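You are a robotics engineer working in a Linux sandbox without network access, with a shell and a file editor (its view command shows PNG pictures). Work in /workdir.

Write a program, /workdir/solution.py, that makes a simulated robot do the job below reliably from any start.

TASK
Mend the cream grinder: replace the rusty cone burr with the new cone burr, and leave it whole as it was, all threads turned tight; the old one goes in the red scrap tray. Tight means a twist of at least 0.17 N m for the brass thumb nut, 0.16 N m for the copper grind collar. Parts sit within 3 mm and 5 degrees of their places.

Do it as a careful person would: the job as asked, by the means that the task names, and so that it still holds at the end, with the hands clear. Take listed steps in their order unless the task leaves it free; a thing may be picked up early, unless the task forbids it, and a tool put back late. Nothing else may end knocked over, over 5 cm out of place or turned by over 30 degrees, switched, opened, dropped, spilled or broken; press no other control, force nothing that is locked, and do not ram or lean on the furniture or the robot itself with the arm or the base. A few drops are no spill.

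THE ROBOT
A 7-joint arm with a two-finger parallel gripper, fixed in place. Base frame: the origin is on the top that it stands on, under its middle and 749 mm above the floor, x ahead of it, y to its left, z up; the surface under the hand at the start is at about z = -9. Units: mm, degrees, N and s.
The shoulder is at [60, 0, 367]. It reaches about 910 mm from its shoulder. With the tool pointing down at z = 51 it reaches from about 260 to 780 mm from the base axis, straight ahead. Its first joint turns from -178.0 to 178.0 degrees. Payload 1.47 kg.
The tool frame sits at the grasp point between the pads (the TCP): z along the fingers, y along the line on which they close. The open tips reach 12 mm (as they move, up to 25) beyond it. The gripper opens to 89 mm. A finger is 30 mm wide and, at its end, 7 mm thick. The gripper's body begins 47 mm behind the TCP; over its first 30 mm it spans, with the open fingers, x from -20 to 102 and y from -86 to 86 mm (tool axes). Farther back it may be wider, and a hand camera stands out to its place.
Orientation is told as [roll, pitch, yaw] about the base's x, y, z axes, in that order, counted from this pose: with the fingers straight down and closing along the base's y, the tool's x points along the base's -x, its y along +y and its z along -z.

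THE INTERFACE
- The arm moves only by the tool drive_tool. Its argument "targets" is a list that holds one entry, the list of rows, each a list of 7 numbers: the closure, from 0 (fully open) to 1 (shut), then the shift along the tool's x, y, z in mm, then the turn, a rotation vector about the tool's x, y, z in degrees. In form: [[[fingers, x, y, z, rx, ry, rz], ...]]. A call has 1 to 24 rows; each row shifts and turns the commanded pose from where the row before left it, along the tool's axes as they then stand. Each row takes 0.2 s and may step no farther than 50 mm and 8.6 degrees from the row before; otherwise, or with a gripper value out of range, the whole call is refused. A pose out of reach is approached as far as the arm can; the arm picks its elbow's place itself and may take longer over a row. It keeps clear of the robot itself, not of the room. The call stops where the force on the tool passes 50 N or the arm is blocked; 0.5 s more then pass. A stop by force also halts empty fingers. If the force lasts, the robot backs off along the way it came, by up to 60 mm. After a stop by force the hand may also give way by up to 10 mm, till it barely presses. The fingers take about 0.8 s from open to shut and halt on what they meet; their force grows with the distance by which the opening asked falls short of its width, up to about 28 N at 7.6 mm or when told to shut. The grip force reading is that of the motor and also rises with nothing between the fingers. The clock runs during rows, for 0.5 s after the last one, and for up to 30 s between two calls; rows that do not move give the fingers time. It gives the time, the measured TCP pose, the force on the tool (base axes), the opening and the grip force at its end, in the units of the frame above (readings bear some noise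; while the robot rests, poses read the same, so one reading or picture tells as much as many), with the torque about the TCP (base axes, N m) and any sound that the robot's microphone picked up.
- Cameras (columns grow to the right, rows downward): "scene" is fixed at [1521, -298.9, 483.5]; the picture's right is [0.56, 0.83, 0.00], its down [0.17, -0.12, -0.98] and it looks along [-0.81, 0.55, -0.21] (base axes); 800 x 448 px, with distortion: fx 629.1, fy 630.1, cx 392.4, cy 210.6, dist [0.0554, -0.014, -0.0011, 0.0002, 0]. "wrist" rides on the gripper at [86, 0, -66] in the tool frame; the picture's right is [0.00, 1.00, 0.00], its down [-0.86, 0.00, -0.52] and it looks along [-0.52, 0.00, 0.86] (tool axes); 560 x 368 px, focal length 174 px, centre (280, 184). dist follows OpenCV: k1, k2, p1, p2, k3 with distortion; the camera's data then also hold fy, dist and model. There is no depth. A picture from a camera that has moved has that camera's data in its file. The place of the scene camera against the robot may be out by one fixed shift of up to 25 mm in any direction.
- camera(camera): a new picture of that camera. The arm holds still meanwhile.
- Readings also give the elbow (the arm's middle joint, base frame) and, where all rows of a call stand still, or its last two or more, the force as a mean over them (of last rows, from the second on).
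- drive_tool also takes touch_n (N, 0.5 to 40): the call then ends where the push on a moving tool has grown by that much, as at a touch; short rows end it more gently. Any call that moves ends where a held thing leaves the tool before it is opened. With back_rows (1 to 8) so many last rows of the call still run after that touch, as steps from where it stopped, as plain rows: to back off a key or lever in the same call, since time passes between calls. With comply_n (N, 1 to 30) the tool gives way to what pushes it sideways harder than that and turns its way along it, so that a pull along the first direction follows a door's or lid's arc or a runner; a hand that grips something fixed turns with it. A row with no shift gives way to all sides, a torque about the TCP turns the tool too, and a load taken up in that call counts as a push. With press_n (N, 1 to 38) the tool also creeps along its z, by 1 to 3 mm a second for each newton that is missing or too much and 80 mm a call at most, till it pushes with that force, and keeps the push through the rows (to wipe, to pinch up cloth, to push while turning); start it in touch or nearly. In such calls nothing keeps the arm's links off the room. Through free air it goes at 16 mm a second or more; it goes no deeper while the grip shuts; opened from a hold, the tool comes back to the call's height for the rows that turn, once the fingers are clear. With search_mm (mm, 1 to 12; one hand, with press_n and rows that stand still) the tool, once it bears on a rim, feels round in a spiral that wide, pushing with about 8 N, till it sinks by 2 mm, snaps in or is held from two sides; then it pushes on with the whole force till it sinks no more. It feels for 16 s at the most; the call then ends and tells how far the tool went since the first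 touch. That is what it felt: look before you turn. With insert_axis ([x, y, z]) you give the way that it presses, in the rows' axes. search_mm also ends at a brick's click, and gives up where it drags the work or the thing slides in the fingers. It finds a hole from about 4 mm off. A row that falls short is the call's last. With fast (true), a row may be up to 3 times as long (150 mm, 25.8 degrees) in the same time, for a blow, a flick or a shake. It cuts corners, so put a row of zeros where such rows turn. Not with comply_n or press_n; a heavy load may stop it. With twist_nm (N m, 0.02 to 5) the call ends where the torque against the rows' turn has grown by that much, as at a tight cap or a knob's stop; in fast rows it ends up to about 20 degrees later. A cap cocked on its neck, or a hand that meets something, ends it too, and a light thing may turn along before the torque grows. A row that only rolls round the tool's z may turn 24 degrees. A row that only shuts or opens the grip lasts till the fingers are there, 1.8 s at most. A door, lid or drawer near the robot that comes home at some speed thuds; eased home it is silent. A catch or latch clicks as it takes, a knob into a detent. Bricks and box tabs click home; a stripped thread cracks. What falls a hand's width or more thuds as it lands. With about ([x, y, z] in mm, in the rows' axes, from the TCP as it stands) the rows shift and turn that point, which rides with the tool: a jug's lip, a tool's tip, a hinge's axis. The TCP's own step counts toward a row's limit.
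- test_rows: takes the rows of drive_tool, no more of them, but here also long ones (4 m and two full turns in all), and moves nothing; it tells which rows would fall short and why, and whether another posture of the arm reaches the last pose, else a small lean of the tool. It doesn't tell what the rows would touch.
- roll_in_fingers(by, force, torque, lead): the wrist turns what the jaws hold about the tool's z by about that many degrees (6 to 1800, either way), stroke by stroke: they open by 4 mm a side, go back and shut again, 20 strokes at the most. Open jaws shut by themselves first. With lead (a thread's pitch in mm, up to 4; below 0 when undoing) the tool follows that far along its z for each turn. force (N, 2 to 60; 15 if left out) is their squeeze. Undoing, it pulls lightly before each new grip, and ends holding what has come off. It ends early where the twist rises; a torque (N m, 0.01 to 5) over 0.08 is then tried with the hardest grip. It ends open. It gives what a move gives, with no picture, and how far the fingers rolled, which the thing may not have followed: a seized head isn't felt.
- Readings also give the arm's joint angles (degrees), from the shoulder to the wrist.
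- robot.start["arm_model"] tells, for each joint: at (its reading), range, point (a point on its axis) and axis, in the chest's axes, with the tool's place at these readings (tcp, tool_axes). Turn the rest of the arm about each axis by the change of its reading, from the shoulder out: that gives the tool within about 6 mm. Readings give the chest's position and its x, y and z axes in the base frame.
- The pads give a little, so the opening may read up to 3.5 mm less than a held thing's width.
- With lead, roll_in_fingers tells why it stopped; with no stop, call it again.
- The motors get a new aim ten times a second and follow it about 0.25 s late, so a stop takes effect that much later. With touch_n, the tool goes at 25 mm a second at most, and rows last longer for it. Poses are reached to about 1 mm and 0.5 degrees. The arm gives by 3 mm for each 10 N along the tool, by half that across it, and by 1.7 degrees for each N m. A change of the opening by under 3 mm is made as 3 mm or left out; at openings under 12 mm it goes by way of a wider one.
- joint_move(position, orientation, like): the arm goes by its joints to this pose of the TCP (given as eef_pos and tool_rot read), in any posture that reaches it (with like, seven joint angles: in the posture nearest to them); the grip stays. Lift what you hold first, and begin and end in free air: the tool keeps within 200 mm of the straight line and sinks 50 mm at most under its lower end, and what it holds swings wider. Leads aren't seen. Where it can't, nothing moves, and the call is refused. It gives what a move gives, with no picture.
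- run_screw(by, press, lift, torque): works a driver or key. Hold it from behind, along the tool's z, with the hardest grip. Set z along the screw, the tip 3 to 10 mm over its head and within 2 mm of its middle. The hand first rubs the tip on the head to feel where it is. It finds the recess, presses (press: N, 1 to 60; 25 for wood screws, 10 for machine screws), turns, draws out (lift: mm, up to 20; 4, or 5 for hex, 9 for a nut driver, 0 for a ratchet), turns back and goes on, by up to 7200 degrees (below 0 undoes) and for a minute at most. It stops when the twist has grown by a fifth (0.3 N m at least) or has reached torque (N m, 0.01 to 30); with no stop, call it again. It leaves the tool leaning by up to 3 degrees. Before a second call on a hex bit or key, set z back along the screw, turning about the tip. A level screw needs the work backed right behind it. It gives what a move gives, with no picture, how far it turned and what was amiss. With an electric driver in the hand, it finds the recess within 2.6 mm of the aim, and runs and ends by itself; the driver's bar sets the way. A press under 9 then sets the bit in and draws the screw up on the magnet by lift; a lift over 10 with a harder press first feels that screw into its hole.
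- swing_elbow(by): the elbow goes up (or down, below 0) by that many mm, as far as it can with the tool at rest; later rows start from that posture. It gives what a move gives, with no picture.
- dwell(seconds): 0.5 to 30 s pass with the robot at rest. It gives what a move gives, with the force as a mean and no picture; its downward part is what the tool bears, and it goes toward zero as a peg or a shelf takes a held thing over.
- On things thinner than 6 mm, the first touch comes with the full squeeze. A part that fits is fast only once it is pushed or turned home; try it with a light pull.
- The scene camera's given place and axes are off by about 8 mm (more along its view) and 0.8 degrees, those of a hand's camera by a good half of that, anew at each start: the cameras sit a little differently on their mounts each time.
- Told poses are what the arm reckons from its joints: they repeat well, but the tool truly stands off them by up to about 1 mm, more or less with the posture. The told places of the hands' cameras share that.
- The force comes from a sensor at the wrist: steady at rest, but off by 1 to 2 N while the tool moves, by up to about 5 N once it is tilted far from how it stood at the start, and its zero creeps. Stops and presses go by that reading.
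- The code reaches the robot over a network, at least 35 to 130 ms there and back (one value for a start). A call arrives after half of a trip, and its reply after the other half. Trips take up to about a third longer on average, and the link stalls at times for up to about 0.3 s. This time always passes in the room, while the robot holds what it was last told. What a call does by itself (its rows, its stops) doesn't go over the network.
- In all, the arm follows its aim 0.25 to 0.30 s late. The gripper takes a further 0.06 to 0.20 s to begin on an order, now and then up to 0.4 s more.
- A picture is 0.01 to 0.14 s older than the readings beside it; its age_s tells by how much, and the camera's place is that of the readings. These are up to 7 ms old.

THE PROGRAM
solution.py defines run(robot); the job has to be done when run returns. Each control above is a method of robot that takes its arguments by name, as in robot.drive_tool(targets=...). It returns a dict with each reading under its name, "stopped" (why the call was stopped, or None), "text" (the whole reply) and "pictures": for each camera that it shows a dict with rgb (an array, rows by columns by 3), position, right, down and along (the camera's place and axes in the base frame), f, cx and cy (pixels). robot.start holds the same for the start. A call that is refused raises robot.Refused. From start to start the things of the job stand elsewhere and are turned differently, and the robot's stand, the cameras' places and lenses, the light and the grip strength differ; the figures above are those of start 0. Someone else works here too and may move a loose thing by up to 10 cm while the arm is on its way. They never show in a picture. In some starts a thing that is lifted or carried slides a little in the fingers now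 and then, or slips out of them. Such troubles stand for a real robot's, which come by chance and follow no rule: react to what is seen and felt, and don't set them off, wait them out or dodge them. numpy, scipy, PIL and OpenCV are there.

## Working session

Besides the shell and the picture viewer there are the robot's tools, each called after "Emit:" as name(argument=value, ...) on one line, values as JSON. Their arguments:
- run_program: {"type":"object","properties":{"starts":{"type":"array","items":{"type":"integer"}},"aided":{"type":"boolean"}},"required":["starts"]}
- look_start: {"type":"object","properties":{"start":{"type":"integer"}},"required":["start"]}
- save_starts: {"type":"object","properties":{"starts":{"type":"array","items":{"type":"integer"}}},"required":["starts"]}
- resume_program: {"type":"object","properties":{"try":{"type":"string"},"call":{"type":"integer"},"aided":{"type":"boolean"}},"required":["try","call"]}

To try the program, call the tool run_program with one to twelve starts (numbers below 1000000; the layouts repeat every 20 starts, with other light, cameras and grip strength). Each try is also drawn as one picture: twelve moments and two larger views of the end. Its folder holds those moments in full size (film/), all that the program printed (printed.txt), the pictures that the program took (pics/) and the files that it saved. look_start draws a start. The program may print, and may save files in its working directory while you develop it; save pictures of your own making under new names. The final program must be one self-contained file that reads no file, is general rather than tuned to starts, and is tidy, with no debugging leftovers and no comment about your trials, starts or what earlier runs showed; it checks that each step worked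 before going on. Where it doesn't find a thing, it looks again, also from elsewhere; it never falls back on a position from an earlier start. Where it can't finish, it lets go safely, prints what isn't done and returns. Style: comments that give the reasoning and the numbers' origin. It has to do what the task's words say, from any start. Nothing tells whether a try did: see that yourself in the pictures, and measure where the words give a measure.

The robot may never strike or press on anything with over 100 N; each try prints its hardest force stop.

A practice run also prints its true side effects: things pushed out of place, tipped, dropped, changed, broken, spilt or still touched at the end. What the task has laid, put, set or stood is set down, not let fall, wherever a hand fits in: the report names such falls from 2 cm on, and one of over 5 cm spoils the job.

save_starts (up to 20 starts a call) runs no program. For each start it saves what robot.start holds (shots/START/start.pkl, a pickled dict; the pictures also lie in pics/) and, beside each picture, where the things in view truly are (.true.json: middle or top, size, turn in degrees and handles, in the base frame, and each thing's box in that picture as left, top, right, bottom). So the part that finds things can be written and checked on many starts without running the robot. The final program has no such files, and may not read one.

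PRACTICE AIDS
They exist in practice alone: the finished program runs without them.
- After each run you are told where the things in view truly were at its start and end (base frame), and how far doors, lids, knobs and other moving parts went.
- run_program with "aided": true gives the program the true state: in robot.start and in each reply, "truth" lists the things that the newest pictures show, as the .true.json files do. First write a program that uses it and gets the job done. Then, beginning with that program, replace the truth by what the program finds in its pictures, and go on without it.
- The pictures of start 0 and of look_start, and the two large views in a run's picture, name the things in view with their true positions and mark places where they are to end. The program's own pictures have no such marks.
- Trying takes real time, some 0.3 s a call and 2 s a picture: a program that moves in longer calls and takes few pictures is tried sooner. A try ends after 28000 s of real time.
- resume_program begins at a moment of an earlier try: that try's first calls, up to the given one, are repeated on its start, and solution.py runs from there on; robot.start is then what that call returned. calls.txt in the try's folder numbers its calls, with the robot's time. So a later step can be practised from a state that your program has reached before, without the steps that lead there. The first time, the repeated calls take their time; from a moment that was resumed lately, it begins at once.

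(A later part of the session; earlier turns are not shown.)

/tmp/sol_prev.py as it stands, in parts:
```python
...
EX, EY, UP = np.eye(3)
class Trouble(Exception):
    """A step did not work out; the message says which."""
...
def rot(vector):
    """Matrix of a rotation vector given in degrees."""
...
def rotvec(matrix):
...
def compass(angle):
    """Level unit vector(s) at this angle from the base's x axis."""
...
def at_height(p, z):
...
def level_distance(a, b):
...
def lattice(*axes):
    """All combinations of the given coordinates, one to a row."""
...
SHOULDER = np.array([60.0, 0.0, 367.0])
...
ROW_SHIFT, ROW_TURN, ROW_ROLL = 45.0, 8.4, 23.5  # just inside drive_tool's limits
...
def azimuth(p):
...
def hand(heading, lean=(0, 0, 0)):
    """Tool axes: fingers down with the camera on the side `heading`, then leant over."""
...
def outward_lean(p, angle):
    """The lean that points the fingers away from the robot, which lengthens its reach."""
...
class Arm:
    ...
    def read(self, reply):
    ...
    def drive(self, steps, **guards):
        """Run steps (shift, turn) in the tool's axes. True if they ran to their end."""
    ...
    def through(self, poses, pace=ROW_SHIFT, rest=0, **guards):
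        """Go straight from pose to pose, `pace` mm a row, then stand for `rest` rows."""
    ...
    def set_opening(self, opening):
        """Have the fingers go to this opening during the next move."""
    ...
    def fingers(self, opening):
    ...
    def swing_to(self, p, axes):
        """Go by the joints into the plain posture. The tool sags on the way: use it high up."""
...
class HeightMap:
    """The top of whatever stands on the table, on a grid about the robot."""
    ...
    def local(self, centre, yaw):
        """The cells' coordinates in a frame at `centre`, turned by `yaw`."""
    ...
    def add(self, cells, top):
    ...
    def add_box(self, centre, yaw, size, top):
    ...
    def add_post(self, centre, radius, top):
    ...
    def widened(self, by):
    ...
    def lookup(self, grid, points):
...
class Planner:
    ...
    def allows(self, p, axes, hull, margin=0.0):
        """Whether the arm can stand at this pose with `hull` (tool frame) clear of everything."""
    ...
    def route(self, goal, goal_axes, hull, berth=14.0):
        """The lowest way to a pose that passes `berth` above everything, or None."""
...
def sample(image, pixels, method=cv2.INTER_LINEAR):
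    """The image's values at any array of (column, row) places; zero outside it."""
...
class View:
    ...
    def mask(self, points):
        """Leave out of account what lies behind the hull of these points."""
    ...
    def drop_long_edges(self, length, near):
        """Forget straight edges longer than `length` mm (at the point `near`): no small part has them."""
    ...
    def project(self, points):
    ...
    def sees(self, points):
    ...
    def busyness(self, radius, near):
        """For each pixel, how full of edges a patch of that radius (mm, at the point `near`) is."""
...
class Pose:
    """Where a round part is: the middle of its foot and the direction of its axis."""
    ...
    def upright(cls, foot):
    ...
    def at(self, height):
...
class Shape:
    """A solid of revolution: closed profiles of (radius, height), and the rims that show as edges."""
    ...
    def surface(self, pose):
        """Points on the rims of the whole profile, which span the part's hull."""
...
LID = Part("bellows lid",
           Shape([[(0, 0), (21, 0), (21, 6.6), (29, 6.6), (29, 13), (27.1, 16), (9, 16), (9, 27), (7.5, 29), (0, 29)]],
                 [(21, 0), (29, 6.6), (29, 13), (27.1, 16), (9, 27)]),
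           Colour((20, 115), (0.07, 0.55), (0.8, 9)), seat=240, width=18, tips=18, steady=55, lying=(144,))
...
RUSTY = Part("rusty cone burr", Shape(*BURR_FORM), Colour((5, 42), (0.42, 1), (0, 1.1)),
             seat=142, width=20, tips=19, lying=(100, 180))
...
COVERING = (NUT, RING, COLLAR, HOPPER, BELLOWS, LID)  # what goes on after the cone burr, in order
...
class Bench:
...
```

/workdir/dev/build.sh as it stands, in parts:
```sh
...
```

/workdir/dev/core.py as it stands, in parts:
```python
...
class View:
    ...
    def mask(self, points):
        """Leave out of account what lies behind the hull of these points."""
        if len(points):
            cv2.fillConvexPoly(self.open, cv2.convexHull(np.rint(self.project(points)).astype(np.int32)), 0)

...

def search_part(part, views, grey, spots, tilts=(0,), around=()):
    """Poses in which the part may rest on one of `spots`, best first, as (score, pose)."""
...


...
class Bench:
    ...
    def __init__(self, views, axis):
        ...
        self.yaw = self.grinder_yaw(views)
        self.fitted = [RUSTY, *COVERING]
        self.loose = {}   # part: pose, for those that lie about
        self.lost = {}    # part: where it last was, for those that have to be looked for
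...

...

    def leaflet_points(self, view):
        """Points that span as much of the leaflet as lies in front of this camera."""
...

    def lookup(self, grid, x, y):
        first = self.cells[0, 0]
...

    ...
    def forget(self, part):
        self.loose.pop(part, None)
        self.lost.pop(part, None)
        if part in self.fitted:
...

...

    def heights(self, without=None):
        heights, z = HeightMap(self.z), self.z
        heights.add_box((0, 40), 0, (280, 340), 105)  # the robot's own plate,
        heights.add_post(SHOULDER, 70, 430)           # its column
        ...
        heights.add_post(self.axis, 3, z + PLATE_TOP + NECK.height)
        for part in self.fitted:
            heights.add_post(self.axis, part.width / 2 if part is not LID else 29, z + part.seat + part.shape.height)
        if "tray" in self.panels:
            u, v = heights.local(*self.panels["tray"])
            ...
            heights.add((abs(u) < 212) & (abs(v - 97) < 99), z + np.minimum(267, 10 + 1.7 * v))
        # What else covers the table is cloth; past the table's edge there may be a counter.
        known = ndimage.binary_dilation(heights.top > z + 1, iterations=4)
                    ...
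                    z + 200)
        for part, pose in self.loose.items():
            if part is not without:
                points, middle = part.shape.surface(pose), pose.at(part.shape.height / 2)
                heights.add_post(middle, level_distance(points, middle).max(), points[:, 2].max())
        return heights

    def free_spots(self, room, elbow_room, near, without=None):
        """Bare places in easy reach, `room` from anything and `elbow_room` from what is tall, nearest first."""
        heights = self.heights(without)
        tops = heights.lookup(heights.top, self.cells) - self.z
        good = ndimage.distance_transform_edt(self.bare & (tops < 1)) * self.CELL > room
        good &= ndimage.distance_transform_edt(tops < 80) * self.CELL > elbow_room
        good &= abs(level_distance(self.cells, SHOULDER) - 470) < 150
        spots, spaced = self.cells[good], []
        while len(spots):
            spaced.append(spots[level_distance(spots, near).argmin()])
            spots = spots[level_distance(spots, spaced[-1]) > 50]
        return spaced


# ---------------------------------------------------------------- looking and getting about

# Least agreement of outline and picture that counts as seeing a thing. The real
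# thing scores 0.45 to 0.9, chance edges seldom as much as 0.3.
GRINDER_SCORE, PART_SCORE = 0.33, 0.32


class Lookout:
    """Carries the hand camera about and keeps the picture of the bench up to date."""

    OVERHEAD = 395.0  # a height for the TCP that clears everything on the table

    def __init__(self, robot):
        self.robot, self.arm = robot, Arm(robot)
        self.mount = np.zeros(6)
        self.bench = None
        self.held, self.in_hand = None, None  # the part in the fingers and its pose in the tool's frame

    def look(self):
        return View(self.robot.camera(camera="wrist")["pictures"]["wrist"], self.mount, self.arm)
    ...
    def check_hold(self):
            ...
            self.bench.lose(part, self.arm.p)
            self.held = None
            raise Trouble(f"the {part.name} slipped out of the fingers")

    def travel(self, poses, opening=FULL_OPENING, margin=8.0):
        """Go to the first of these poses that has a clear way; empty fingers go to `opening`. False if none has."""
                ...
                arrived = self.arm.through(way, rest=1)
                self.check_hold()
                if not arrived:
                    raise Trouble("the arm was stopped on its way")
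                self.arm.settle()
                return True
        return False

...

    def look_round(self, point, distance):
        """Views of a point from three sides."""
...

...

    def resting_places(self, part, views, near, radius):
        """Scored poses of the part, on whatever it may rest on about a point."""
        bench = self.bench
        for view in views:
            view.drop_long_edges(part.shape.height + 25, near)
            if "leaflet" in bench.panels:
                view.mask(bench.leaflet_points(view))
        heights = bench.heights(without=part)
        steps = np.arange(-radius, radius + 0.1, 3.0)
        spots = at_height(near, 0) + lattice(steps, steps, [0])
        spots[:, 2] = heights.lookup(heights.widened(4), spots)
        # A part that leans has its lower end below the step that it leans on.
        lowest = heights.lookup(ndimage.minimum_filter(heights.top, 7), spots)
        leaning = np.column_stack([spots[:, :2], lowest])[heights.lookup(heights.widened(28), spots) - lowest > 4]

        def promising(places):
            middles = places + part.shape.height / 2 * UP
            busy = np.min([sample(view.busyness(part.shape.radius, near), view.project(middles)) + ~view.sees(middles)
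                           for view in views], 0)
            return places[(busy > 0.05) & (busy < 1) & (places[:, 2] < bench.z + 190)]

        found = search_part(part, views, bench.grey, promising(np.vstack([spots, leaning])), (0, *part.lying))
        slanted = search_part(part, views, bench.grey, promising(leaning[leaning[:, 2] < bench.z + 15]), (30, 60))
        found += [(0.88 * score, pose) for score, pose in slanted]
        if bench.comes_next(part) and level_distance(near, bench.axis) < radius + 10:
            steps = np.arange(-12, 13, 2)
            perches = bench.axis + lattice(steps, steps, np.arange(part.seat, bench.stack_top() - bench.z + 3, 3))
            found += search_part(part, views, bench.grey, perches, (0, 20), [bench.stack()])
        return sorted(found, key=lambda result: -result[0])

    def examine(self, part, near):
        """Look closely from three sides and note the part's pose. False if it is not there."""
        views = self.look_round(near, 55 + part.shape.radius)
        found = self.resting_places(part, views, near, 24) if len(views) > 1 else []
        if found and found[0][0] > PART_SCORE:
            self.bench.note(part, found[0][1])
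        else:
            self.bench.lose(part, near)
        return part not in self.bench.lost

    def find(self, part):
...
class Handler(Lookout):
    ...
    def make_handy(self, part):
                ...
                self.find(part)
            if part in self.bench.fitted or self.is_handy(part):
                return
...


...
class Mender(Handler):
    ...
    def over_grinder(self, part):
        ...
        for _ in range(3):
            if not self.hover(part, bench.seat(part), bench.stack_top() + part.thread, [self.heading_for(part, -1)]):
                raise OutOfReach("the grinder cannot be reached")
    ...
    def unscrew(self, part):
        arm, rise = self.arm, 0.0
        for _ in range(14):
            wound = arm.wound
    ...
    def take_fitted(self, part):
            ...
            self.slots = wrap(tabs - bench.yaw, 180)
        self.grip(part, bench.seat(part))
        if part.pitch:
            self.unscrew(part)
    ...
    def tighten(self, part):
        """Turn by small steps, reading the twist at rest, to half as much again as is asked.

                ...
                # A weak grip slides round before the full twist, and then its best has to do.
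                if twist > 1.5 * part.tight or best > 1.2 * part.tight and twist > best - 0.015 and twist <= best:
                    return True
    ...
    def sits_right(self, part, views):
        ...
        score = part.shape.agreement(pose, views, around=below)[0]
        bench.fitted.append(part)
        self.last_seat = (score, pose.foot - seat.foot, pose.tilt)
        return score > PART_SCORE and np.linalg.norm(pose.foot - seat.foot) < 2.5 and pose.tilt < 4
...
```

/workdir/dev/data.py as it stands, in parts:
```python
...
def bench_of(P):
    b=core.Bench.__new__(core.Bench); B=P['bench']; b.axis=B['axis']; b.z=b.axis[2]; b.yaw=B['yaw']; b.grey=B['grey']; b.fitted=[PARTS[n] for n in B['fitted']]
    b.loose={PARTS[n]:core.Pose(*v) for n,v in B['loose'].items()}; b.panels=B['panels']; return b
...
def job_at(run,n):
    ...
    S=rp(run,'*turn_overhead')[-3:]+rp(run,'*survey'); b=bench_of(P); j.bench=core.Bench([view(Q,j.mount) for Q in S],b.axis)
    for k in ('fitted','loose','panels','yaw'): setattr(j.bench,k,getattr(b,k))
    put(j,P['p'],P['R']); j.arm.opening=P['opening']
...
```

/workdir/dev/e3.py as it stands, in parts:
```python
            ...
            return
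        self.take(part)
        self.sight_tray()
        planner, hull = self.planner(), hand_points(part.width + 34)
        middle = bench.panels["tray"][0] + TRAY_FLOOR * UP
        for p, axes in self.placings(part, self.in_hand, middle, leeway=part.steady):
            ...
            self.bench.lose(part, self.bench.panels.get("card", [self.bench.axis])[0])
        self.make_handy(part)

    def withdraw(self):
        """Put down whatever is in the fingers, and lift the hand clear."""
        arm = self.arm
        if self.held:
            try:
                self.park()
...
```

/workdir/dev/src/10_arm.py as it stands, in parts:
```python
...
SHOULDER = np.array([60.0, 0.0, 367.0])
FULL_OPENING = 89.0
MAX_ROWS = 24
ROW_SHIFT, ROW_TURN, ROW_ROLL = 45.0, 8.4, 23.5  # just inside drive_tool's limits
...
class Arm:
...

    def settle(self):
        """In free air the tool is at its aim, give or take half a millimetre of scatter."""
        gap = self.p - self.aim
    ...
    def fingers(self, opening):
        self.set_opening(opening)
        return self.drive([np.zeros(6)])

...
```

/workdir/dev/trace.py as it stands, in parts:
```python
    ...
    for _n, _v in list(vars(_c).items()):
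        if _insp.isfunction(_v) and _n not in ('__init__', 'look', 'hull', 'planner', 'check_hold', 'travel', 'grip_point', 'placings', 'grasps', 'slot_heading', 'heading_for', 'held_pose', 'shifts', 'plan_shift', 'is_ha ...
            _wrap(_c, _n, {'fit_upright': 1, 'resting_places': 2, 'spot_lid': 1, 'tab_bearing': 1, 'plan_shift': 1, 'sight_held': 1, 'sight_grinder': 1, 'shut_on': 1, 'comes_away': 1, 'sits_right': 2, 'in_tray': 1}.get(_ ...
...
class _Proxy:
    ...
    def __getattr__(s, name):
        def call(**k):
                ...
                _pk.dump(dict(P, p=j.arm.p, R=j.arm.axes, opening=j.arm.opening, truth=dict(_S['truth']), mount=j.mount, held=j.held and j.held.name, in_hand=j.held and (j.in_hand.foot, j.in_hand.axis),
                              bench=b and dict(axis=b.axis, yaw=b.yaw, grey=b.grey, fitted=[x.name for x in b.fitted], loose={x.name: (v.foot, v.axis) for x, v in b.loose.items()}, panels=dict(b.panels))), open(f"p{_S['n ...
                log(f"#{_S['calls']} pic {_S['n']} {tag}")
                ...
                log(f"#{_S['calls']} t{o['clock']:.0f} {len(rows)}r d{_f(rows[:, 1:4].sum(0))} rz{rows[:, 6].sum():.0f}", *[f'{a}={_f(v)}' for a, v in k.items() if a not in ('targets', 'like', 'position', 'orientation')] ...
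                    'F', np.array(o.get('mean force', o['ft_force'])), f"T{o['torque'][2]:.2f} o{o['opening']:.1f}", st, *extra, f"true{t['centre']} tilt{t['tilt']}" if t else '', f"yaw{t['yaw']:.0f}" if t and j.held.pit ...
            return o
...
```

```bash
cd /workdir/dev; cat > e4.py <<'E'
from ed import *
# --- arm
sub('''        self.set_opening(opening)
        return self.drive([np.zeros(6)])''','''        self.set_opening(opening)
        return self.drive([np.zeros(6)] * 4)  # the extra rows allow for a gripper that starts late''')
sub('''    def settle(self):
''','''    def is_at(self, p, axes):
        return np.linalg.norm(self.p - p) < 4 and np.linalg.norm(rotvec(self.axes @ axes.T)) < 2.5

    def settle(self):
''')
# --- bench
sub('''        self.fitted = [RUSTY, *COVERING]
''','''        self.fitted = dict.fromkeys((RUSTY, *COVERING), 0.0)  # part: how far it stands over its seat
''')
span('''        self.loose.pop(part, None)
        self.lost.pop''','    def heights(self','''        for record in (self.fitted, self.loose, self.lost):
            record.pop(part, None)

    def note(self, part, pose):
        """Record where a part has been seen, which may be back on the grinder."""
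        self.forget(part)
        rise = part.shape.surface(pose)[:, 2].max() - self.seat(part).at(part.shape.height)[2]
        if level_distance(pose.foot, self.axis) < 3 and pose.tilt < 5 and -3 < rise < part.thread + 3:
            self.fitted[part] = float(np.clip(rise, 0, part.thread))
        else:
            self.loose[part] = pose

    def stack(self):
        """The neck and the parts that are now on it, as one shape standing on the top plate."""
        pieces = [(NECK, 0)] + [(part.shape, part.seat + rise - PLATE_TOP) for part, rise in self.fitted.items()]
        shape = Shape([profile + [0, rise] for piece, rise in pieces for profile in piece.profiles],
                      np.vstack([piece.rims + [0, rise] for piece, rise in pieces]))
        return shape, Pose.upright(self.axis + PLATE_TOP * UP)

    def stack_top(self):
        return self.z + PLATE_TOP + self.stack()[0].height

    def body_points(self):
        return self.axis + lattice([-45, 45], [-45, 45], [25, PLATE_TOP]) @ rot(UP * self.yaw).T

''')
span('    def heights(self, without=None):','        heights.add_box((0, 40)','''    def known_heights(self, without=None):
        """A height map of the things whose shape and place are known."""
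        heights, z = HeightMap(self.z), self.z
''')
sub('''        for part in self.fitted:
            heights.add_post(self.axis, part.width / 2 if part is not LID else 29, z + part.seat + part.shape.height)
''','''        for part, rise in self.fitted.items():
            radius = part.shape.radius if part is LID else part.width / 2
            heights.add_post(self.axis, radius, z + part.seat + rise + part.shape.height)
''')
span('        # What else covers the table is cloth','    def free_spots','''        for part, pose in self.loose.items():
            if part is not without:
                points, middle = part.shape.surface(pose), pose.at(part.shape.height / 2)
                heights.add_post(middle, level_distance(points, middle).max(), points[:, 2].max())
        return heights

    def clutter(self, heights):
        """The cells of a height map where something unknown, such as cloth, covers the table."""
        known = ndimage.binary_dilation(heights.top > self.z + 1, iterations=4)
        covered = (self.lookup(self.bare, heights.x, heights.y) < 0.5) & ~known
        return cv2.morphologyEx(covered.astype(np.uint8), cv2.MORPH_OPEN, np.ones((15, 15), np.uint8)) > 0

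    def heights(self, without=None):
        """A height map of all that the arm has to keep clear of, with safe guesses for the unknown."""
        heights = self.known_heights(without)
        clutter = ndimage.binary_dilation(self.clutter(heights), iterations=3)
        if without in self.loose:  # round a part that lies there, the fingers feel their way
            clutter &= np.hypot(*heights.local(self.loose[without].foot, 0)) > without.shape.radius + 55
        heights.add(clutter, self.z + 70)
        table = ndimage.binary_dilation(self.table_top, iterations=8)
        heights.add(self.lookup(table, heights.x, heights.y) < 0.5, self.z + 200)  # there may be a counter
        if any(level_distance(near, self.axis) < 120 for near in self.lost.values()):
            heights.add_post(self.axis, 55, self.stack_top() + 55)  # a lost part may be perched there
        return heights

    def supports(self, near, radius):
        """Spots about a point on which a part may rest, and those from which it may lean on a step."""
        heights = self.known_heights()
        steps = np.arange(-radius, radius + 0.1, 3.0)
        spots = at_height(near, 0) + lattice(steps, steps, [0])
        spots = spots[self.lookup(self.table_top, *spots.T[:2]) > 0.5]
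        highest, lowest, step = (heights.lookup(grid, spots)[:, None] for grid in (
            heights.widened(4), ndimage.minimum_filter(heights.top, 7), heights.widened(28)))
        on_cloth = spots[heights.lookup(self.clutter(heights), spots)]
        leaning = (spots + lowest * UP)[(step - lowest > 4).ravel()]
        cushioned = [on_cloth + (self.z + depth) * UP for depth in (12, 24)]
        return np.vstack([spots + highest * UP, leaning, *cushioned]), leaning

''')
# --- lookout
span('    def travel(self, poses','    def look_round','''    def follow(self, way):
        """Go along a planned way; slowly with a part, so that it is not flung if it slips."""
        self.arm.through(way, pace=20 if self.held else ROW_SHIFT, rest=1)
        self.check_hold()
        arrived = self.arm.is_at(*way[-1]) and not self.arm.stopped
        self.arm.settle()
        if not arrived:
            raise Trouble("the arm was stopped on its way")

    def right_elbow(self, toward):
        """Bring the arm back to its plain posture, high up on the side of a point.

        Moves by rows let the elbow wander off sideways, most of all on long ways round the robot.
        """
        p, axes = at_height(SHOULDER + 400 * compass(azimuth(toward)), self.OVERHEAD), hand(azimuth(toward))
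        way = self.planner().route(p, axes, self.hull(self.arm.opening))
        if way:
            self.arm.through(way)
            if self.arm.p[2] > self.OVERHEAD - 20:
                self.arm.swing_to(p, axes)

    def travel(self, poses, opening=FULL_OPENING, margin=8.0):
        """Go to the first of these poses that has a clear way; empty fingers go to `opening`. False if none has."""
        arm = self.arm
        if poses and not self.held and (abs(arm.q[2]) > 55 or abs(azimuth(poses[0][0]) - azimuth(arm.p)) > 50):
            self.right_elbow(poses[0][0])
        planner, hull = self.planner(), self.hull(opening)
        berth = 22 if self.held else 14  # a carried part may slide down the fingers
        for p, axes in poses:
            way = planner.allows(p, axes, hull, margin) and planner.route(p, axes, hull, berth)
            if way:
                if not self.held:
                    arm.set_opening(opening)
                self.follow(way)
                return True
        return False

    def look_at(self, point, distance, side):
        """A view of a point from about `distance` beyond the TCP, with the camera on that side of it."""
        choices = [(further + 1.5 * abs(lean) + 0.7 * abs(aside), further, aside, lean)
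                   for further in (0, 30, 60, 100, 150) for aside in (0, -20, 20, -45, 45)
                   for lean in (0, 12, 24, 36, -12, -24) if abs(side + aside) <= 140]
        heights, poses = self.bench.known_heights(), []
        for _, further, aside, lean in sorted(choices):
            axes = hand(azimuth(point) + side + aside, outward_lean(point, lean))
            p = point - axes @ [15, 0, distance + further]
            sight_line = np.linspace(point, p + axes @ CAMERA, 20)[5:]
            if (sight_line[:, 2] > heights.lookup(heights.top, sight_line)).all():
                poses.append((p, axes))
        return self.look() if self.travel(poses, margin=15) else None

''')
sub('''FULL_OPENING = 89.0
''','''CAMERA = np.array([86.0, 0.0, -66.0])  # in the tool's frame
FULL_OPENING = 89.0
''')
span('    def resting_places(self',None,'''    def resting_places(self, part, views, near, radius):
        """Scored poses of the part, on whatever it may rest on about a point, best first."""
        bench, found = self.bench, []
        for view in views:
            view.drop_long_edges(part.shape.height + 25, near)
            if "leaflet" in bench.panels:
                view.mask(bench.leaflet_points())
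            for other, pose in bench.loose.items():
                view.mask(other.shape.surface(pose))
        if bench.comes_next(part) and level_distance(near, bench.axis) < radius + 10:
            steps = np.arange(-12, 13, 2)
            perches = bench.axis + lattice(steps, steps, np.arange(part.seat, bench.stack_top() - bench.z + 3, 3))
            found += search_part(part, views, bench.grey, perches, (0, 20), [bench.stack()])
        resting, leaning = bench.supports(near, radius)
        for low, high in ((PLATE_TOP - 1, NECK_TOP + 1), (-1, 60)):  # on the grinder, then round it
            for spots, tilts, weight in ((resting, (0, *part.lying), 1.0), (leaning, (30, 60), 0.88)):
                spots = spots[(spots[:, 2] > bench.z + low) & (spots[:, 2] < bench.z + high)]
                results = search_part(part, views, bench.grey, promising(part, views, spots, near), tilts)
                found += [(weight * score, pose) for score, pose in results]
            for view in views:
                view.mask(bench.body_points())
        return sorted(found, key=lambda result: -result[0])

    def examine(self, part, near):
        """Look closely from three sides and note the part's pose. False if it is not there."""
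        views = self.look_round(near, 55 + part.shape.radius)
        self.bench.lose(part, self.bench.lost.get(part, near))
        found = self.resting_places(part, views, near, 24) if len(views) > 1 else []
        if found and found[0][0] > PART_SCORE:
            self.bench.note(part, found[0][1])
        return part not in self.bench.lost

    def find(self, part):
        """Search for a lost part, first about where it last was and then all over the table."""
        bench, near, tried = self.bench, self.bench.lost[part], []
        if level_distance(near, bench.axis) < 30 and self.examine(part, at_height(bench.axis, bench.stack_top())):
            return
        places = at_height(near, bench.z) + 220 * lattice(range(-5, 6), range(-5, 6), [0])
        places = places[(bench.lookup(bench.table_top, *places.T[:2]) > 0.5)
                        & (abs(level_distance(places, SHOULDER) - 500) < 350)]
        for place in sorted(places, key=lambda place: level_distance(place, near)):
            over_plate = PLATE_TOP * (level_distance(place, bench.axis) < 70)
            views = self.look_round(place + over_plate * UP, 185 - over_plate / 2)
            for score, pose in self.resting_places(part, views, place, 150)[:6] if len(views) > 1 else []:
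                middle = pose.at(part.shape.height / 2)
                if score > 0.75 * PART_SCORE and all(np.linalg.norm(middle - other) > 20 for other in tried):
                    tried.append(middle)
                    if self.examine(part, middle):
                        return
        raise Trouble(f"the {part.name} is nowhere to be seen")


''')
span('    def leaflet_points(self, view):','    def lookup(self, grid, x, y):','''    def leaflet_points(self):
        origin, yaw = self.panels["leaflet"]
        points = LEAFLET_PANEL[0] + lattice(*[np.linspace(-1, 1, 15)] * 2) @ LEAFLET_PANEL[1:]
        return origin + points @ rot(UP * yaw).T

''')
sub('''        if len(points):
            cv2.fillConvexPoly''','''        points = points[(points - self.eye) @ self.axes[:, 2] > 10]
        if len(points):
            cv2.fillConvexPoly''')
sub('''def search_part(part, views''','''def promising(part, views, spots, near):
    """Those spots at which every view that shows them has enough edges for the part to be there."""
    middles = spots + part.shape.height / 2 * UP
    seen = np.array([view.sees(middles) for view in views])
    busy = np.array([sample(view.busyness(part.shape.radius, near), view.project(middles)) for view in views])
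    return spots[seen.any(0) & ((busy > 0.05) | ~seen).all(0)]


def search_part(part, views''')
# --- job
sub('''            if not self.hover(part, bench.seat(part), bench.stack_top() + part.thread, [self.heading_for(part, -1)]):''',
    '''            if not self.hover(part, bench.seat(part), bench.stack_top(), [self.heading_for(part, -1)]):''')
sub('''        self.held = None
        arm.fingers(part.width + 12)''','''        self.held, self.bench.fitted[part] = None, rise
        arm.fingers(part.width + 12)''')
sub('''        arm, rise = self.arm, 0.0
''','''        arm, rise = self.arm, self.bench.fitted[part]
''')
sub('''        self.grip(part, bench.seat(part))
''','''        self.grip(part, Pose.upright(bench.seat(part).at(bench.fitted[part])))
''')
sub('''        self.check_hold()
        for attempt in range(3):
            if attempt or abs(self.held_pose().foot[2] - rest) > 1.3:
                self.allow_for_slide(self.sight_held(self.look()))
''','''        if abs(self.held_pose().foot[2] - rest) < 1.4:
            return
        self.check_hold()
        for attempt in range(3):
            self.allow_for_slide(self.sight_held(self.look()))
''')
sub('''        bench.fitted.append(part)
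        self.last_seat''','''        bench.fitted[part] = 0.0
        self.last_seat''')
sub('''        self.take(part)
        self.insert(part)
        bench.fitted.append(part)
''','''        self.make_handy(part)
        if part in bench.fitted and not part.pitch:  # it has been found in its place
            return
        self.take(part)
        self.insert(part)
        bench.fitted[part] = part.thread
''')
sub('''            if part in self.bench.fitted or self.is_handy(part):''','''            if part not in self.bench.loose or self.is_handy(part):''')
sub('to half as much again as is asked','to well over what is asked')
sub('twist > 1.5 * part.tight','twist > 1.6 * part.tight')
E
python e4.py; sed -i "s/fitted=\[x.name for x in b.fitted\]/fitted={x.name: v for x, v in b.fitted.items()}, lost={x.name: v for x, v in b.lost.items()}/; s/'lift_clear', 'allow_for_slide')/'lift_clear', 'allow_for_slide', 'follow')/; s/abs(o\['joint angles'\]\[2\]) > 40/abs(o['joint angles'][2]) > 70/" trace.py
python - <<'E'
s=open('data.py').read()
s=s.replace("b.fitted=[PARTS[n] for n in B['fitted']]","b.fitted={PARTS[n]:(B['fitted'][n] if isinstance(B['fitted'],dict) else 0.) for n in B['fitted']}; b.lost={PARTS[n]:v for n,v in B.get('lost',{}).items()}").replace("('fitted','loose','panels','yaw')","('fitted','loose','panels','yaw','lost')")
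open('data.py','w').write(s)
E
./build.sh core; OMP_NUM_THREADS=1 python t_burr.py
```

```text
start10  | 0.45 [-2 -1  2] t94@-107       near 0.23 bad 0.23 [-12  42   1] t98@159     20s | 0.50 [ 0 -1  1] t98@-100       near 0.25 bad 0.11 3s
start11  | 0.52 [-1  0  0] t100@74        near 0.35 bad 0.17 [ -76 -102   -1] t100@162 21s | 0.62 [-1  0  0] t101@73        near 0.27 bad 0.09 3s
start12  | 0.36 [ 1 -1  1] t96@-141       near 0.27 bad 0.18 [95 11  1] t91@179        15s | 0.47 [ 0 -1  1] t100@-143      near 0.23 bad 0.10 3s
start14  | 0.54 [0 0 0] t99@-69           near 0.21 bad 0.21 [-35 102   0] t96@6       24s | 0.51 [1 0 0] t101@-69          near 0.22 bad 0.09 4s
start19  | 0.37 [-1 -1  0] t98@136        near 0.18 bad 0.19 [  83 -105    1] t94@-177 14s | 0.52 [-1  0  1] t102@133       near 0.22 bad 0.11 2s
start17  | 0.65 [0 0 1] t2@-162           near 0.30 bad 0.24 [ -8  23 -16] t106@127    22s | 0.56 [0 0 0] t2@168            near 0.20 bad 0.21 5s
start15  | 0.59 [0 0 0] t1@176            near 0.43 bad 0.19 [-38  -5 -15] t105@118    23s | 0.53 [0 0 0] t1@-128           near 0.21 bad 0.15 5s
start18  | 0.67 [ 0 -1  2] t1@-104        near 0.46 bad 0.20 [-33 -72 -13] t102@121    20s | 0.70 [ 0 -1  1] t0@-103        near 0.22 bad 0.22 5s
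start28  | 0.36 [0 0 1] t29@-37           near 0.30 bad 0.24 [-177  124  142] t27@171  29s | 0.45 [1 0 0] t31@-42           near 0.33 bad 0.25 4s
start20  | 0.34 [ 0 -1  1] t104@-161      near 0.15 bad 0.19 [109 -48   0] t94@174     20s | 0.49 [-1  0  0] t99@-166       near 0.31 bad 0.10 3s
start21  | 0.30 [ 0 -1  1] t94@-37        near 0.16 bad 0.20 [-229    0  152] t32@179  26s | 0.54 [ 0 -1  1] t103@-36       near 0.29 bad 0.11 3s
start39  | 0.33 [-1  0 -2] t102@135       near 0.17 bad 0.19 [  83 -105    1] t99@-175 24s | 0.42 [-1  0 -1] t100@134       near 0.20 bad 0.09 3s
start8   | 0.40 [-1  0  0] t30@-40        near 0.26 bad 0.31 [17 26 -7] t100@57        24s | 0.46 [0 1 0] t30@-43           near 0.28 bad 0.14 4s
start0   | 0.38 [-1 -1  1] t104@-161      near 0.19 bad 0.18 [-63 -47  -1] t101@1      24s
start1   | 0.39 [-1 -1  1] t104@-38       near 0.20 bad 0.30 [-235   10  149] t29@-154 28s
start2   | 0.68 [1 1 1] t0@62             near 0.49 bad 0.27 [-135  114  -14] t108@161 28s | 0.62 [1 0 1] t0@37             near 0.27 bad 0.17 5s
start3   | 0.60 [0 1 0] t1@-58            near 0.42 bad 0.24 [ -9  38 -13] t107@-88    24s | 0.62 [0 1 1] t0@-63            near 0.20 bad 0.15 5s
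start5   | 0.72 [ 0 -1  0] t1@96          near 0.38 bad 0.21 [-119  -80  -12] t99@89   26s | 0.64 [0 0 0] t2@-3             near 0.25 bad 0.16 5s
start6   | 0.63 [0 0 1] t1@-90            near 0.40 bad 0.16 [ 13  49 -14] t102@52     25s | 0.59 [0 0 1] t2@29             near 0.26 bad 0.08 5s
start7   | 0.49 [1 1 0] t3@-106           near 0.33 bad 0.19 [ 28  32 -13] t110@-109   24s | 0.47 [1 0 0] t1@161            near 0.19 bad 0.21 5s
```

```bash
cd /workdir/dev; ls; wc -l src/*; cat build.sh; cat src/00_head.py src/10_arm.py
```

```text
base.py
build.sh
burrset.py
core.py
ctx.sh
data.py
e1.py
e2.py
e3.py
e4.py
e5.py
e6.py
e7.py
ed.py
lg.py
mounts.pkl
shapes0.py
sheet.py
src
src_v1
src_v2
t_8.py
t_burr.py
t_cal.py
t_dbg.py
t_find.py
t_find2.py
t_held.py
t_held2.py
t_leaf.py
t_leaf2.py
t_lid.py
t_mos.py
t_neck.py
t_plan.py
t_plate.py
t_rim.py
t_scan.py
t_scan2.py
t_slides.py
t_st.py
t_stand.py
t_tab.py
trace.py
util.py
x_burr.py
x_extra.py
x_test.py
   83 src/00_head.py
  334 src/10_arm.py
  304 src/20_vision.py
  374 src/30_things.py
  252 src/40_look.py
  227 src/50_handle.py
  335 src/60_job.py
 1909 total
#!/bin/bash
# core.py = all sources; solution.py = all sources + optional extra files
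cd /workdir/dev && cat src/[0-9]*.py > core.py
if [ "$1" != "core" ]; then cat core.py "$@" > ../solution.py; fi
"""Replace the cone burr of the cream grinder.

The grinder is a stack of round parts on one upright axis. They come off from
the top, are stood on bare table, and go back in the leaflet's order. Every
part is measured with the hand camera before it is gripped and again in the
fingers, so a part that has been moved or has slipped is dealt with as it is.

Units are mm, degrees, N and N m. Sizes of parts and of the hand were measured
in pictures and by touch; all places and heights are found anew at run time.
"""
import copy
import re
from dataclasses import dataclass
from functools import cache, cached_property
from itertools import islice

import cv2
import numpy as np
from scipy import ndimage
from scipy.optimize import least_squares
from scipy.spatial.transform import Rotation

EX, EY, UP = np.eye(3)


class Trouble(Exception):
    """A step did not work out; the message says which."""


class OutOfReach(Trouble):
    """There is no clear way for the arm to do something."""


def unit(v):
    v = np.asarray(v, float)
    return v / np.maximum(np.linalg.norm(v, axis=-1, keepdims=True), 1e-9)


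def rot(vector):
    """Matrix of a rotation vector given in degrees."""
    return cv2.Rodrigues(np.radians(np.asarray(vector, float)))[0]


def rotvec(matrix):
    return Rotation.from_matrix(matrix).as_rotvec(degrees=True)


def wrap(angle, period=360.0):
    return (angle + period / 2) % period - period / 2


def compass(angle):
    """Level unit vector(s) at this angle from the base's x axis."""
    a = np.radians(angle)
    return np.stack([np.cos(a), np.sin(a), np.zeros_like(a)], -1)


def bearing(v):
    return float(np.degrees(np.arctan2(v[1], v[0])))


def angle_between(a, b):
    return float(np.degrees(np.arccos(np.clip(unit(a) @ unit(b), -1, 1))))


def swing(a, b):
    """Rotation vector of the shortest turn from direction a to direction b."""
    return unit(np.cross(a, b)) * angle_between(a, b)


def at_height(p, z):
    return np.array([p[0], p[1], z], float)


def level_distance(a, b):
    return np.linalg.norm(np.asarray(a)[..., :2] - np.asarray(b)[..., :2], axis=-1)


def lattice(*axes):
    """All combinations of the given coordinates, one to a row."""
    return np.stack(np.meshgrid(*axes, indexing="ij"), -1).reshape(-1, len(axes)).astype(float)


# ---------------------------------------------------------------- the arm

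FINGERS_DOWN = np.diag([-1.0, 1.0, -1.0])
SHOULDER = np.array([60.0, 0.0, 367.0])
CAMERA = np.array([86.0, 0.0, -66.0])  # in the tool's frame
FULL_OPENING = 89.0
MAX_ROWS = 24
ROW_SHIFT, ROW_TURN, ROW_ROLL = 45.0, 8.4, 23.5  # just inside drive_tool's limits


def tip_reach(opening):
    """How far the tips stand beyond the TCP: the fingers swing forward as they shut."""
    return float(np.interp(opening, [0, 20, 36, 58, 75, 89], [24.3, 25.3, 24.5, 21.6, 17.5, 12.2]))


def azimuth(p):
    return bearing(p - SHOULDER)


def hand(heading, lean=(0, 0, 0)):
    """Tool axes: fingers down with the camera on the side `heading`, then leant over."""
    return rot(lean) @ rot(UP * (heading + 180)) @ FINGERS_DOWN


def heading_and_lean(axes):
    lean = swing(-UP, axes[:, 2])
    return bearing(rot(-lean) @ axes[:, 0]), lean


def outward_lean(p, angle):
    """The lean that points the fingers away from the robot, which lengthens its reach."""
    return np.cross(compass(azimuth(p)), UP) * angle


@cache
def hand_points(opening):
    """Points on the hull of fingers, body, camera and flange, in the tool's frame."""
    tip, half = tip_reach(opening), opening / 2
    points = []
    for back, thick in ((0, 7), (11, 7), (13, 14), (28, 14), (44, 15), (56, 26), (70, 42), (95, 42)):
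        across = [side * (half + t) for side in (-1, 1) for t in (0, thick / 2, thick)]
        points.append(lattice(np.linspace(-15, 15, 5), across, [tip - back]))
    for z, depth, width in ((-47, 20, 52), (-77, 22, 58), (-105, 34, 55), (-130, 38, 45)):
        points.append(lattice([-depth, 0, depth], np.linspace(-width, width, 7), [z]))
    points.append(lattice([68, 86, 104], [-18, 0, 18], [-46, -66, -88]))
    points += [45 * compass(np.arange(0, 360, 30)) + UP * z for z in (-155, -190, -225, -260)]
    return np.vstack(points)


class Kinematics:
    """The arm's chain, to foresee its reach and where its links will be."""

    def __init__(self, model, chest):
        self.zero = np.array(model["at"])
        self.low, self.high = np.array(model["range"]).T
        self.points = np.array(model["point"]) + chest
        self.axes = np.array(model["axis"])
        self.tcp = np.array(model["tcp"]) + chest
        self.tool = np.array(model["tool_axes"]).T

    def forward(self, q):
        turn, shift = np.eye(3), np.zeros(3)
        points, axes = [], []
        for point, axis, change in zip(self.points, self.axes, q - self.zero):
            points.append(turn @ point + shift)
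            axes.append(turn @ axis)
            turn = turn @ rot(axis * change)
            shift = points[-1] - turn @ point
        return turn @ self.tcp + shift, turn @ self.tool, np.array(points), np.array(axes)

    def solve(self, p, axes, q):
        """Joint angles near q that reach the pose with a little to spare, or None."""
        spare = np.array([3, 3, 3, 3, 3, 3, 4.0])
        # The elbow is straight at about 23 degrees, and is not to come near that.
        low = np.maximum(self.low + spare, [-999, -999, -999, 33, -999, -999, -999])
        for _ in range(30):
            now, now_axes, points, joint_axes = self.forward(q)
            error = np.r_[(p - now) / 300, np.radians(rotvec(axes @ now_axes.T))]
            if np.linalg.norm(error) < 0.006:
                return q
            jacobian = np.vstack([np.cross(joint_axes, now - points).T / 300, joint_axes.T])
            step = jacobian.T @ np.linalg.solve(jacobian @ jacobian.T + 1e-3 * np.eye(6), error)
            step = np.degrees(step) / max(1, np.abs(step).max() / 0.5)
            q = np.clip(q + step, low, self.high - spare)
        return None

    def elbow_up(self, p, axes):
        """The plain posture for a pose: elbow up, in the plane through shoulder and wrist."""
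        toward = azimuth(p - 250 * axes[:, 2])
        roll = np.clip(wrap(toward - heading_and_lean(axes)[0]), -165, 165)
        return self.solve(p, axes, np.array([toward, 25, 0, 105, 0, 60, roll], float))

    def link_points(self, q):
        """Points along the middle of the upper arm and the forearm."""
        joints = self.forward(q)[2]
        return np.vstack([np.linspace(joints[1], joints[3], 5)[3:],
                          np.linspace(joints[3], joints[5], 12)])


class Arm:
    """Moves given as poses in the base frame, on top of drive_tool's relative rows."""

    def __init__(self, robot):
        self.robot = robot
        self.read(robot.start)
        self.chain = Kinematics(robot.start["arm_model"], robot.start["chest position"])
        self.aim, self.aim_axes = self.p, self.axes  # the commanded pose
        self.closure = float(np.clip(1 - self.opening / FULL_OPENING, 0, 1))

    def read(self, reply):
        self.p = np.array(reply["eef_pos"], float)
        self.axes = Rotation.from_euler("xyz", reply["tool_rot"], degrees=True).as_matrix() @ FINGERS_DOWN
        self.q = np.array(reply["joint angles"], float)
        self.force = np.array(reply.get("mean force", reply["ft_force"]), float)
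        self.twist = reply["torque"][2]
        self.opening = reply["opening"]
        self.squeeze = reply["gripper_force"]
        self.stopped = reply["stopped"]

    def order(self, control, **arguments):
        try:
            self.read(control(**arguments))
        except self.robot.Refused as refusal:
            raise Trouble(f"a move was refused ({refusal})") from refusal

    def drive(self, steps, **guards):
        """Run steps (shift, turn) in the tool's axes. True if they ran to their end."""
        for first in range(0, len(steps), MAX_ROWS):
            batch = np.array(steps[first:first + MAX_ROWS], float)
            rows = [[self.closure, *step] for step in batch.tolist()]
            self.order(self.robot.drive_tool, targets=[rows], **guards)
            self.follow_aim(batch)
            if self.stopped:
                return False
        return True

    def follow_aim(self, steps):
        """Keep track of the commanded pose, from which the next rows will start."""
        halted = re.search(r"row (\d+)", self.stopped or "")
        last = int(halted.group(1)) if halted else None
        for number, step in enumerate(steps[:last], 1):
            shift, share = self.aim_axes @ step[:3], 1.0
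            if number == last:
                share = (self.p - self.aim) @ shift / max(shift @ shift, 1e-6)
            self.aim = self.aim + share * shift
            self.aim_axes = self.aim_axes @ rot(np.clip(share, 0, 1) * step[3:])
        reset = self.stopped and "row's line" not in self.stopped
        if reset or np.linalg.norm(self.aim - self.p) > 10:
            self.aim, self.aim_axes = self.p, self.axes

    def is_at(self, p, axes):
        return np.linalg.norm(self.p - p) < 4 and np.linalg.norm(rotvec(self.axes @ axes.T)) < 2.5

    def settle(self):
        """In free air the tool is at its aim, give or take half a millimetre of scatter."""
        gap = self.p - self.aim
        self.aim = self.aim + gap * (1.0 if np.linalg.norm(gap) > 1.6 else 0.35)
        gap = rotvec(self.axes @ self.aim_axes.T)
        self.aim_axes = rot(gap * (1.0 if np.linalg.norm(gap) > 0.9 else 0.25)) @ self.aim_axes

    def through(self, poses, pace=ROW_SHIFT, rest=0, **guards):
        """Go straight from pose to pose, `pace` mm a row, then stand for `rest` rows."""
        steps, p, axes = [], self.aim, self.aim_axes
        for goal, goal_axes in poses:
            shift, turn = goal - p, rotvec(axes.T @ goal_axes)
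            count = int(max(np.linalg.norm(shift) / pace, np.linalg.norm(turn) / ROW_TURN)) + 1
            for _ in range(count):
                steps.append(np.r_[axes.T @ shift, turn] / count)
                axes = axes @ rot(turn / count)
            p = goal
        return self.drive(steps + [np.zeros(6)] * rest, **guards)

    def move(self, p, axes=None, **options):
        return self.through([(p, self.aim_axes if axes is None else axes)], **options)

    def roll(self, angle, pitch=0.0, sink=0.0, pace=ROW_ROLL, rest=0, **guards):
        """Turn about the tool's z (clockwise from above is positive), following a thread of this pitch."""
        count = int(abs(angle) / pace) + 1
        step = np.array([0, 0, pitch / 360, 0, 0, 1]) * angle / count
        first = [np.array([0, 0, sink, 0, 0, 0])] if sink else []
        return self.drive(first + [step] * count + [np.zeros(6)] * rest, **guards)

    @property
    def wound(self):
        """How far the hand is rolled clockwise from the middle of the last joint's range."""
        return wrap(azimuth(self.aim) - heading_and_lean(self.aim_axes)[0] - self.q[6]) + self.q[6]

    def set_opening(self, opening):
        """Have the fingers go to this opening during the next move."""
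        self.closure = float(np.clip(1 - opening / FULL_OPENING, 0, 1))

    def fingers(self, opening):
        self.set_opening(opening)
        return self.drive([np.zeros(6)] * 4)  # the extra rows allow for a gripper that starts late

    def swing_to(self, p, axes):
        """Go by the joints into the plain posture. The tool sags on the way: use it high up."""
        posture = self.chain.elbow_up(p, axes)
        if posture is None:
            raise Trouble("a pose is out of the arm's reach")
        angles = Rotation.from_matrix(axes @ FINGERS_DOWN).as_euler("xyz", degrees=True)
        self.order(self.robot.joint_move, position=p.tolist(), orientation=angles.tolist(), like=posture.tolist())
        self.aim, self.aim_axes = p, axes
        self.settle()


class HeightMap:
    """The top of whatever stands on the table, on a grid about the robot."""

    CELL, HALF = 4.0, 1200.0

    def __init__(self, table):
        ticks = np.arange(-self.HALF, self.HALF, self.CELL)
        self.x, self.y = np.meshgrid(ticks, ticks)
        self.top = np.full(self.x.shape, table, np.float32)

    def local(self, centre, yaw):
        """The cells' coordinates in a frame at `centre`, turned by `yaw`."""
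        (c, s, _), dx, dy = compass(yaw), self.x - centre[0], self.y - centre[1]
        return c * dx + s * dy, c * dy - s * dx

    def add(self, cells, top):
        self.top = np.where(cells, np.maximum(self.top, top), self.top).astype(np.float32)

    def add_box(self, centre, yaw, size, top):
        u, v = self.local(centre, yaw)
        self.add((abs(u) < size[0] / 2) & (abs(v) < size[1] / 2), top)

    def add_post(self, centre, radius, top):
        self.add(np.hypot(self.x - centre[0], self.y - centre[1]) < radius, top)

    def widened(self, by):
        size = 2 * int(round(by / self.CELL)) + 1
        return cv2.dilate(self.top, cv2.getStructuringElement(cv2.MORPH_ELLIPSE, (size, size)))

    def lookup(self, grid, points):
        cells = np.rint((points[..., :2] + self.HALF) / self.CELL).astype(int).clip(0, len(grid) - 1)
        return grid[cells[..., 1], cells[..., 0]]


class Planner:
    """Checks poses and finds ways for the hand and the arm's links over a height map."""

    LINK_RADIUS = 52.0
    WRIST_BACK = 247.0  # from the TCP back to the wrist's middle

    def __init__(self, arm, heights):
        self.arm, self.heights = arm, heights
        self.tight = heights.widened(4)
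        self.roomy = heights.widened(16)
        # Only the robot's own column and mast are taller than this, and it avoids those by itself.
        self.for_links = np.minimum(heights.widened(40), 270)

    def headroom(self, grid, points):
        return float((points[..., 2] - self.heights.lookup(grid, points)).min())

    def reaches(self, p, axes):
        wrist = p - self.WRIST_BACK * axes[:, 2] - SHOULDER
        if np.linalg.norm(wrist) < 260 or np.linalg.norm(wrist[:2]) < 225:  # the arm would fold onto itself
            return False
        chain = self.arm.chain
        q = chain.elbow_up(p, axes)
        return q is not None and self.headroom(self.for_links, chain.link_points(q)) > self.LINK_RADIUS

    def allows(self, p, axes, hull, margin=0.0):
        """Whether the arm can stand at this pose with `hull` (tool frame) clear of everything."""
        clear = self.headroom(self.roomy if margin else self.tight, p + hull @ axes.T) >= margin
        return clear and self.reaches(p, axes)

    def within_reach(self, p, axes):
        """The point p, drawn in or pushed out as far as the wrist needs at that height."""
        wrist = p - self.WRIST_BACK * axes[:, 2] - SHOULDER
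        out = np.hypot(wrist[0], wrist[1])
        # Upper arm and forearm span 640 mm; the wrist's own offset adds or takes the rest.
        farthest = np.sqrt(max(640.0 ** 2 - wrist[2] ** 2, 0)) + 50 * -axes[2, 2]
        return p + at_height(wrist, 0) / out * (np.clip(out, 270, farthest) - out)

    def arch(self, goal, goal_axes, height):
        """Poses up to `height`, round the shoulder to above the goal, and down to it."""
        start, start_axes = self.arm.aim, self.arm.aim_axes
        ends = []
        for p, axes in ((start, start_axes), (goal, goal_axes)):
            heading, lean = heading_and_lean(axes)
            top = self.within_reach(at_height(p, height), axes) if height > p[2] + 1 else p
            # The last joint cannot pass the side that faces the robot, so the
            # heading is counted from the outward direction and never wrapped.
            toward = azimuth(top - self.WRIST_BACK * axes[:, 2])
            roll = wrap(heading - toward)
            if not ends:
                roll = wrap(roll + self.arm.q[6]) - self.arm.q[6]
            ends.append(np.r_[azimuth(top), level_distance(top, SHOULDER), top[2], toward + roll, lean])
        change = ends[1] - ends[0]
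        length = np.linalg.norm([np.radians(change[0]) * max(ends[0][1], ends[1][1]), *change[1:3]])
        count = int(max(length / ROW_SHIFT, 1.05 * np.linalg.norm(change[3:]) / ROW_TURN)) + 2
        poses = [(at_height(SHOULDER + s[1] * compass(s[0]), s[2]), hand(s[3], s[4:]))
                 for s in np.linspace(*ends, count)]
        if np.linalg.norm(poses[0][0] - start) < 1:
            poses = poses[1:]
        if np.linalg.norm(poses[-1][0] - goal) > 1e-3:
            poses.append((goal, goal_axes))
        return poses

    def passable(self, poses, hull, berth):
        start, goal = self.arm.aim, poses[-1][0]
        p, checks = start, []
        for next_p, axes in poses:
            count = int(np.linalg.norm(next_p - p) / 20) + 2
            checks += [(between, axes) for between in np.linspace(p, next_p, count)[1:]]
            p = next_p
        first, last = start + hull @ self.arm.aim_axes.T, goal + hull @ poses[-1][1].T
        # Near its ends a way may be as tight as the ends themselves are.
        least = min(0, self.headroom(self.tight, first), self.headroom(self.tight, last)) - 0.1
        for p, axes in checks:
            points = p + hull @ axes.T
            if min(abs(points - first).max(), abs(points - last).max()) < 45:
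                if self.headroom(self.tight, points) < least:
                    return False
            elif self.headroom(self.roomy, points) < berth:
                return False
        return all(self.reaches(p, axes) for p, axes in checks[2::3])

    def route(self, goal, goal_axes, hull, berth=14.0):
        """The lowest way to a pose that passes `berth` above everything, or None."""
        lowest = min(self.arm.aim[2], goal[2])
        if level_distance(self.arm.aim, goal) > 100:
            # Low things may have been moved since they were seen, so long ways pass over them all.
            lowest = max(lowest, self.heights.top.min() + 52 - (hull @ goal_axes.T)[:, 2].min())
        for height in np.arange(lowest, 480, 30):
            poses = self.arch(goal, goal_axes, height)
            if self.passable(poses, hull, berth):
                return poses
        return None
```

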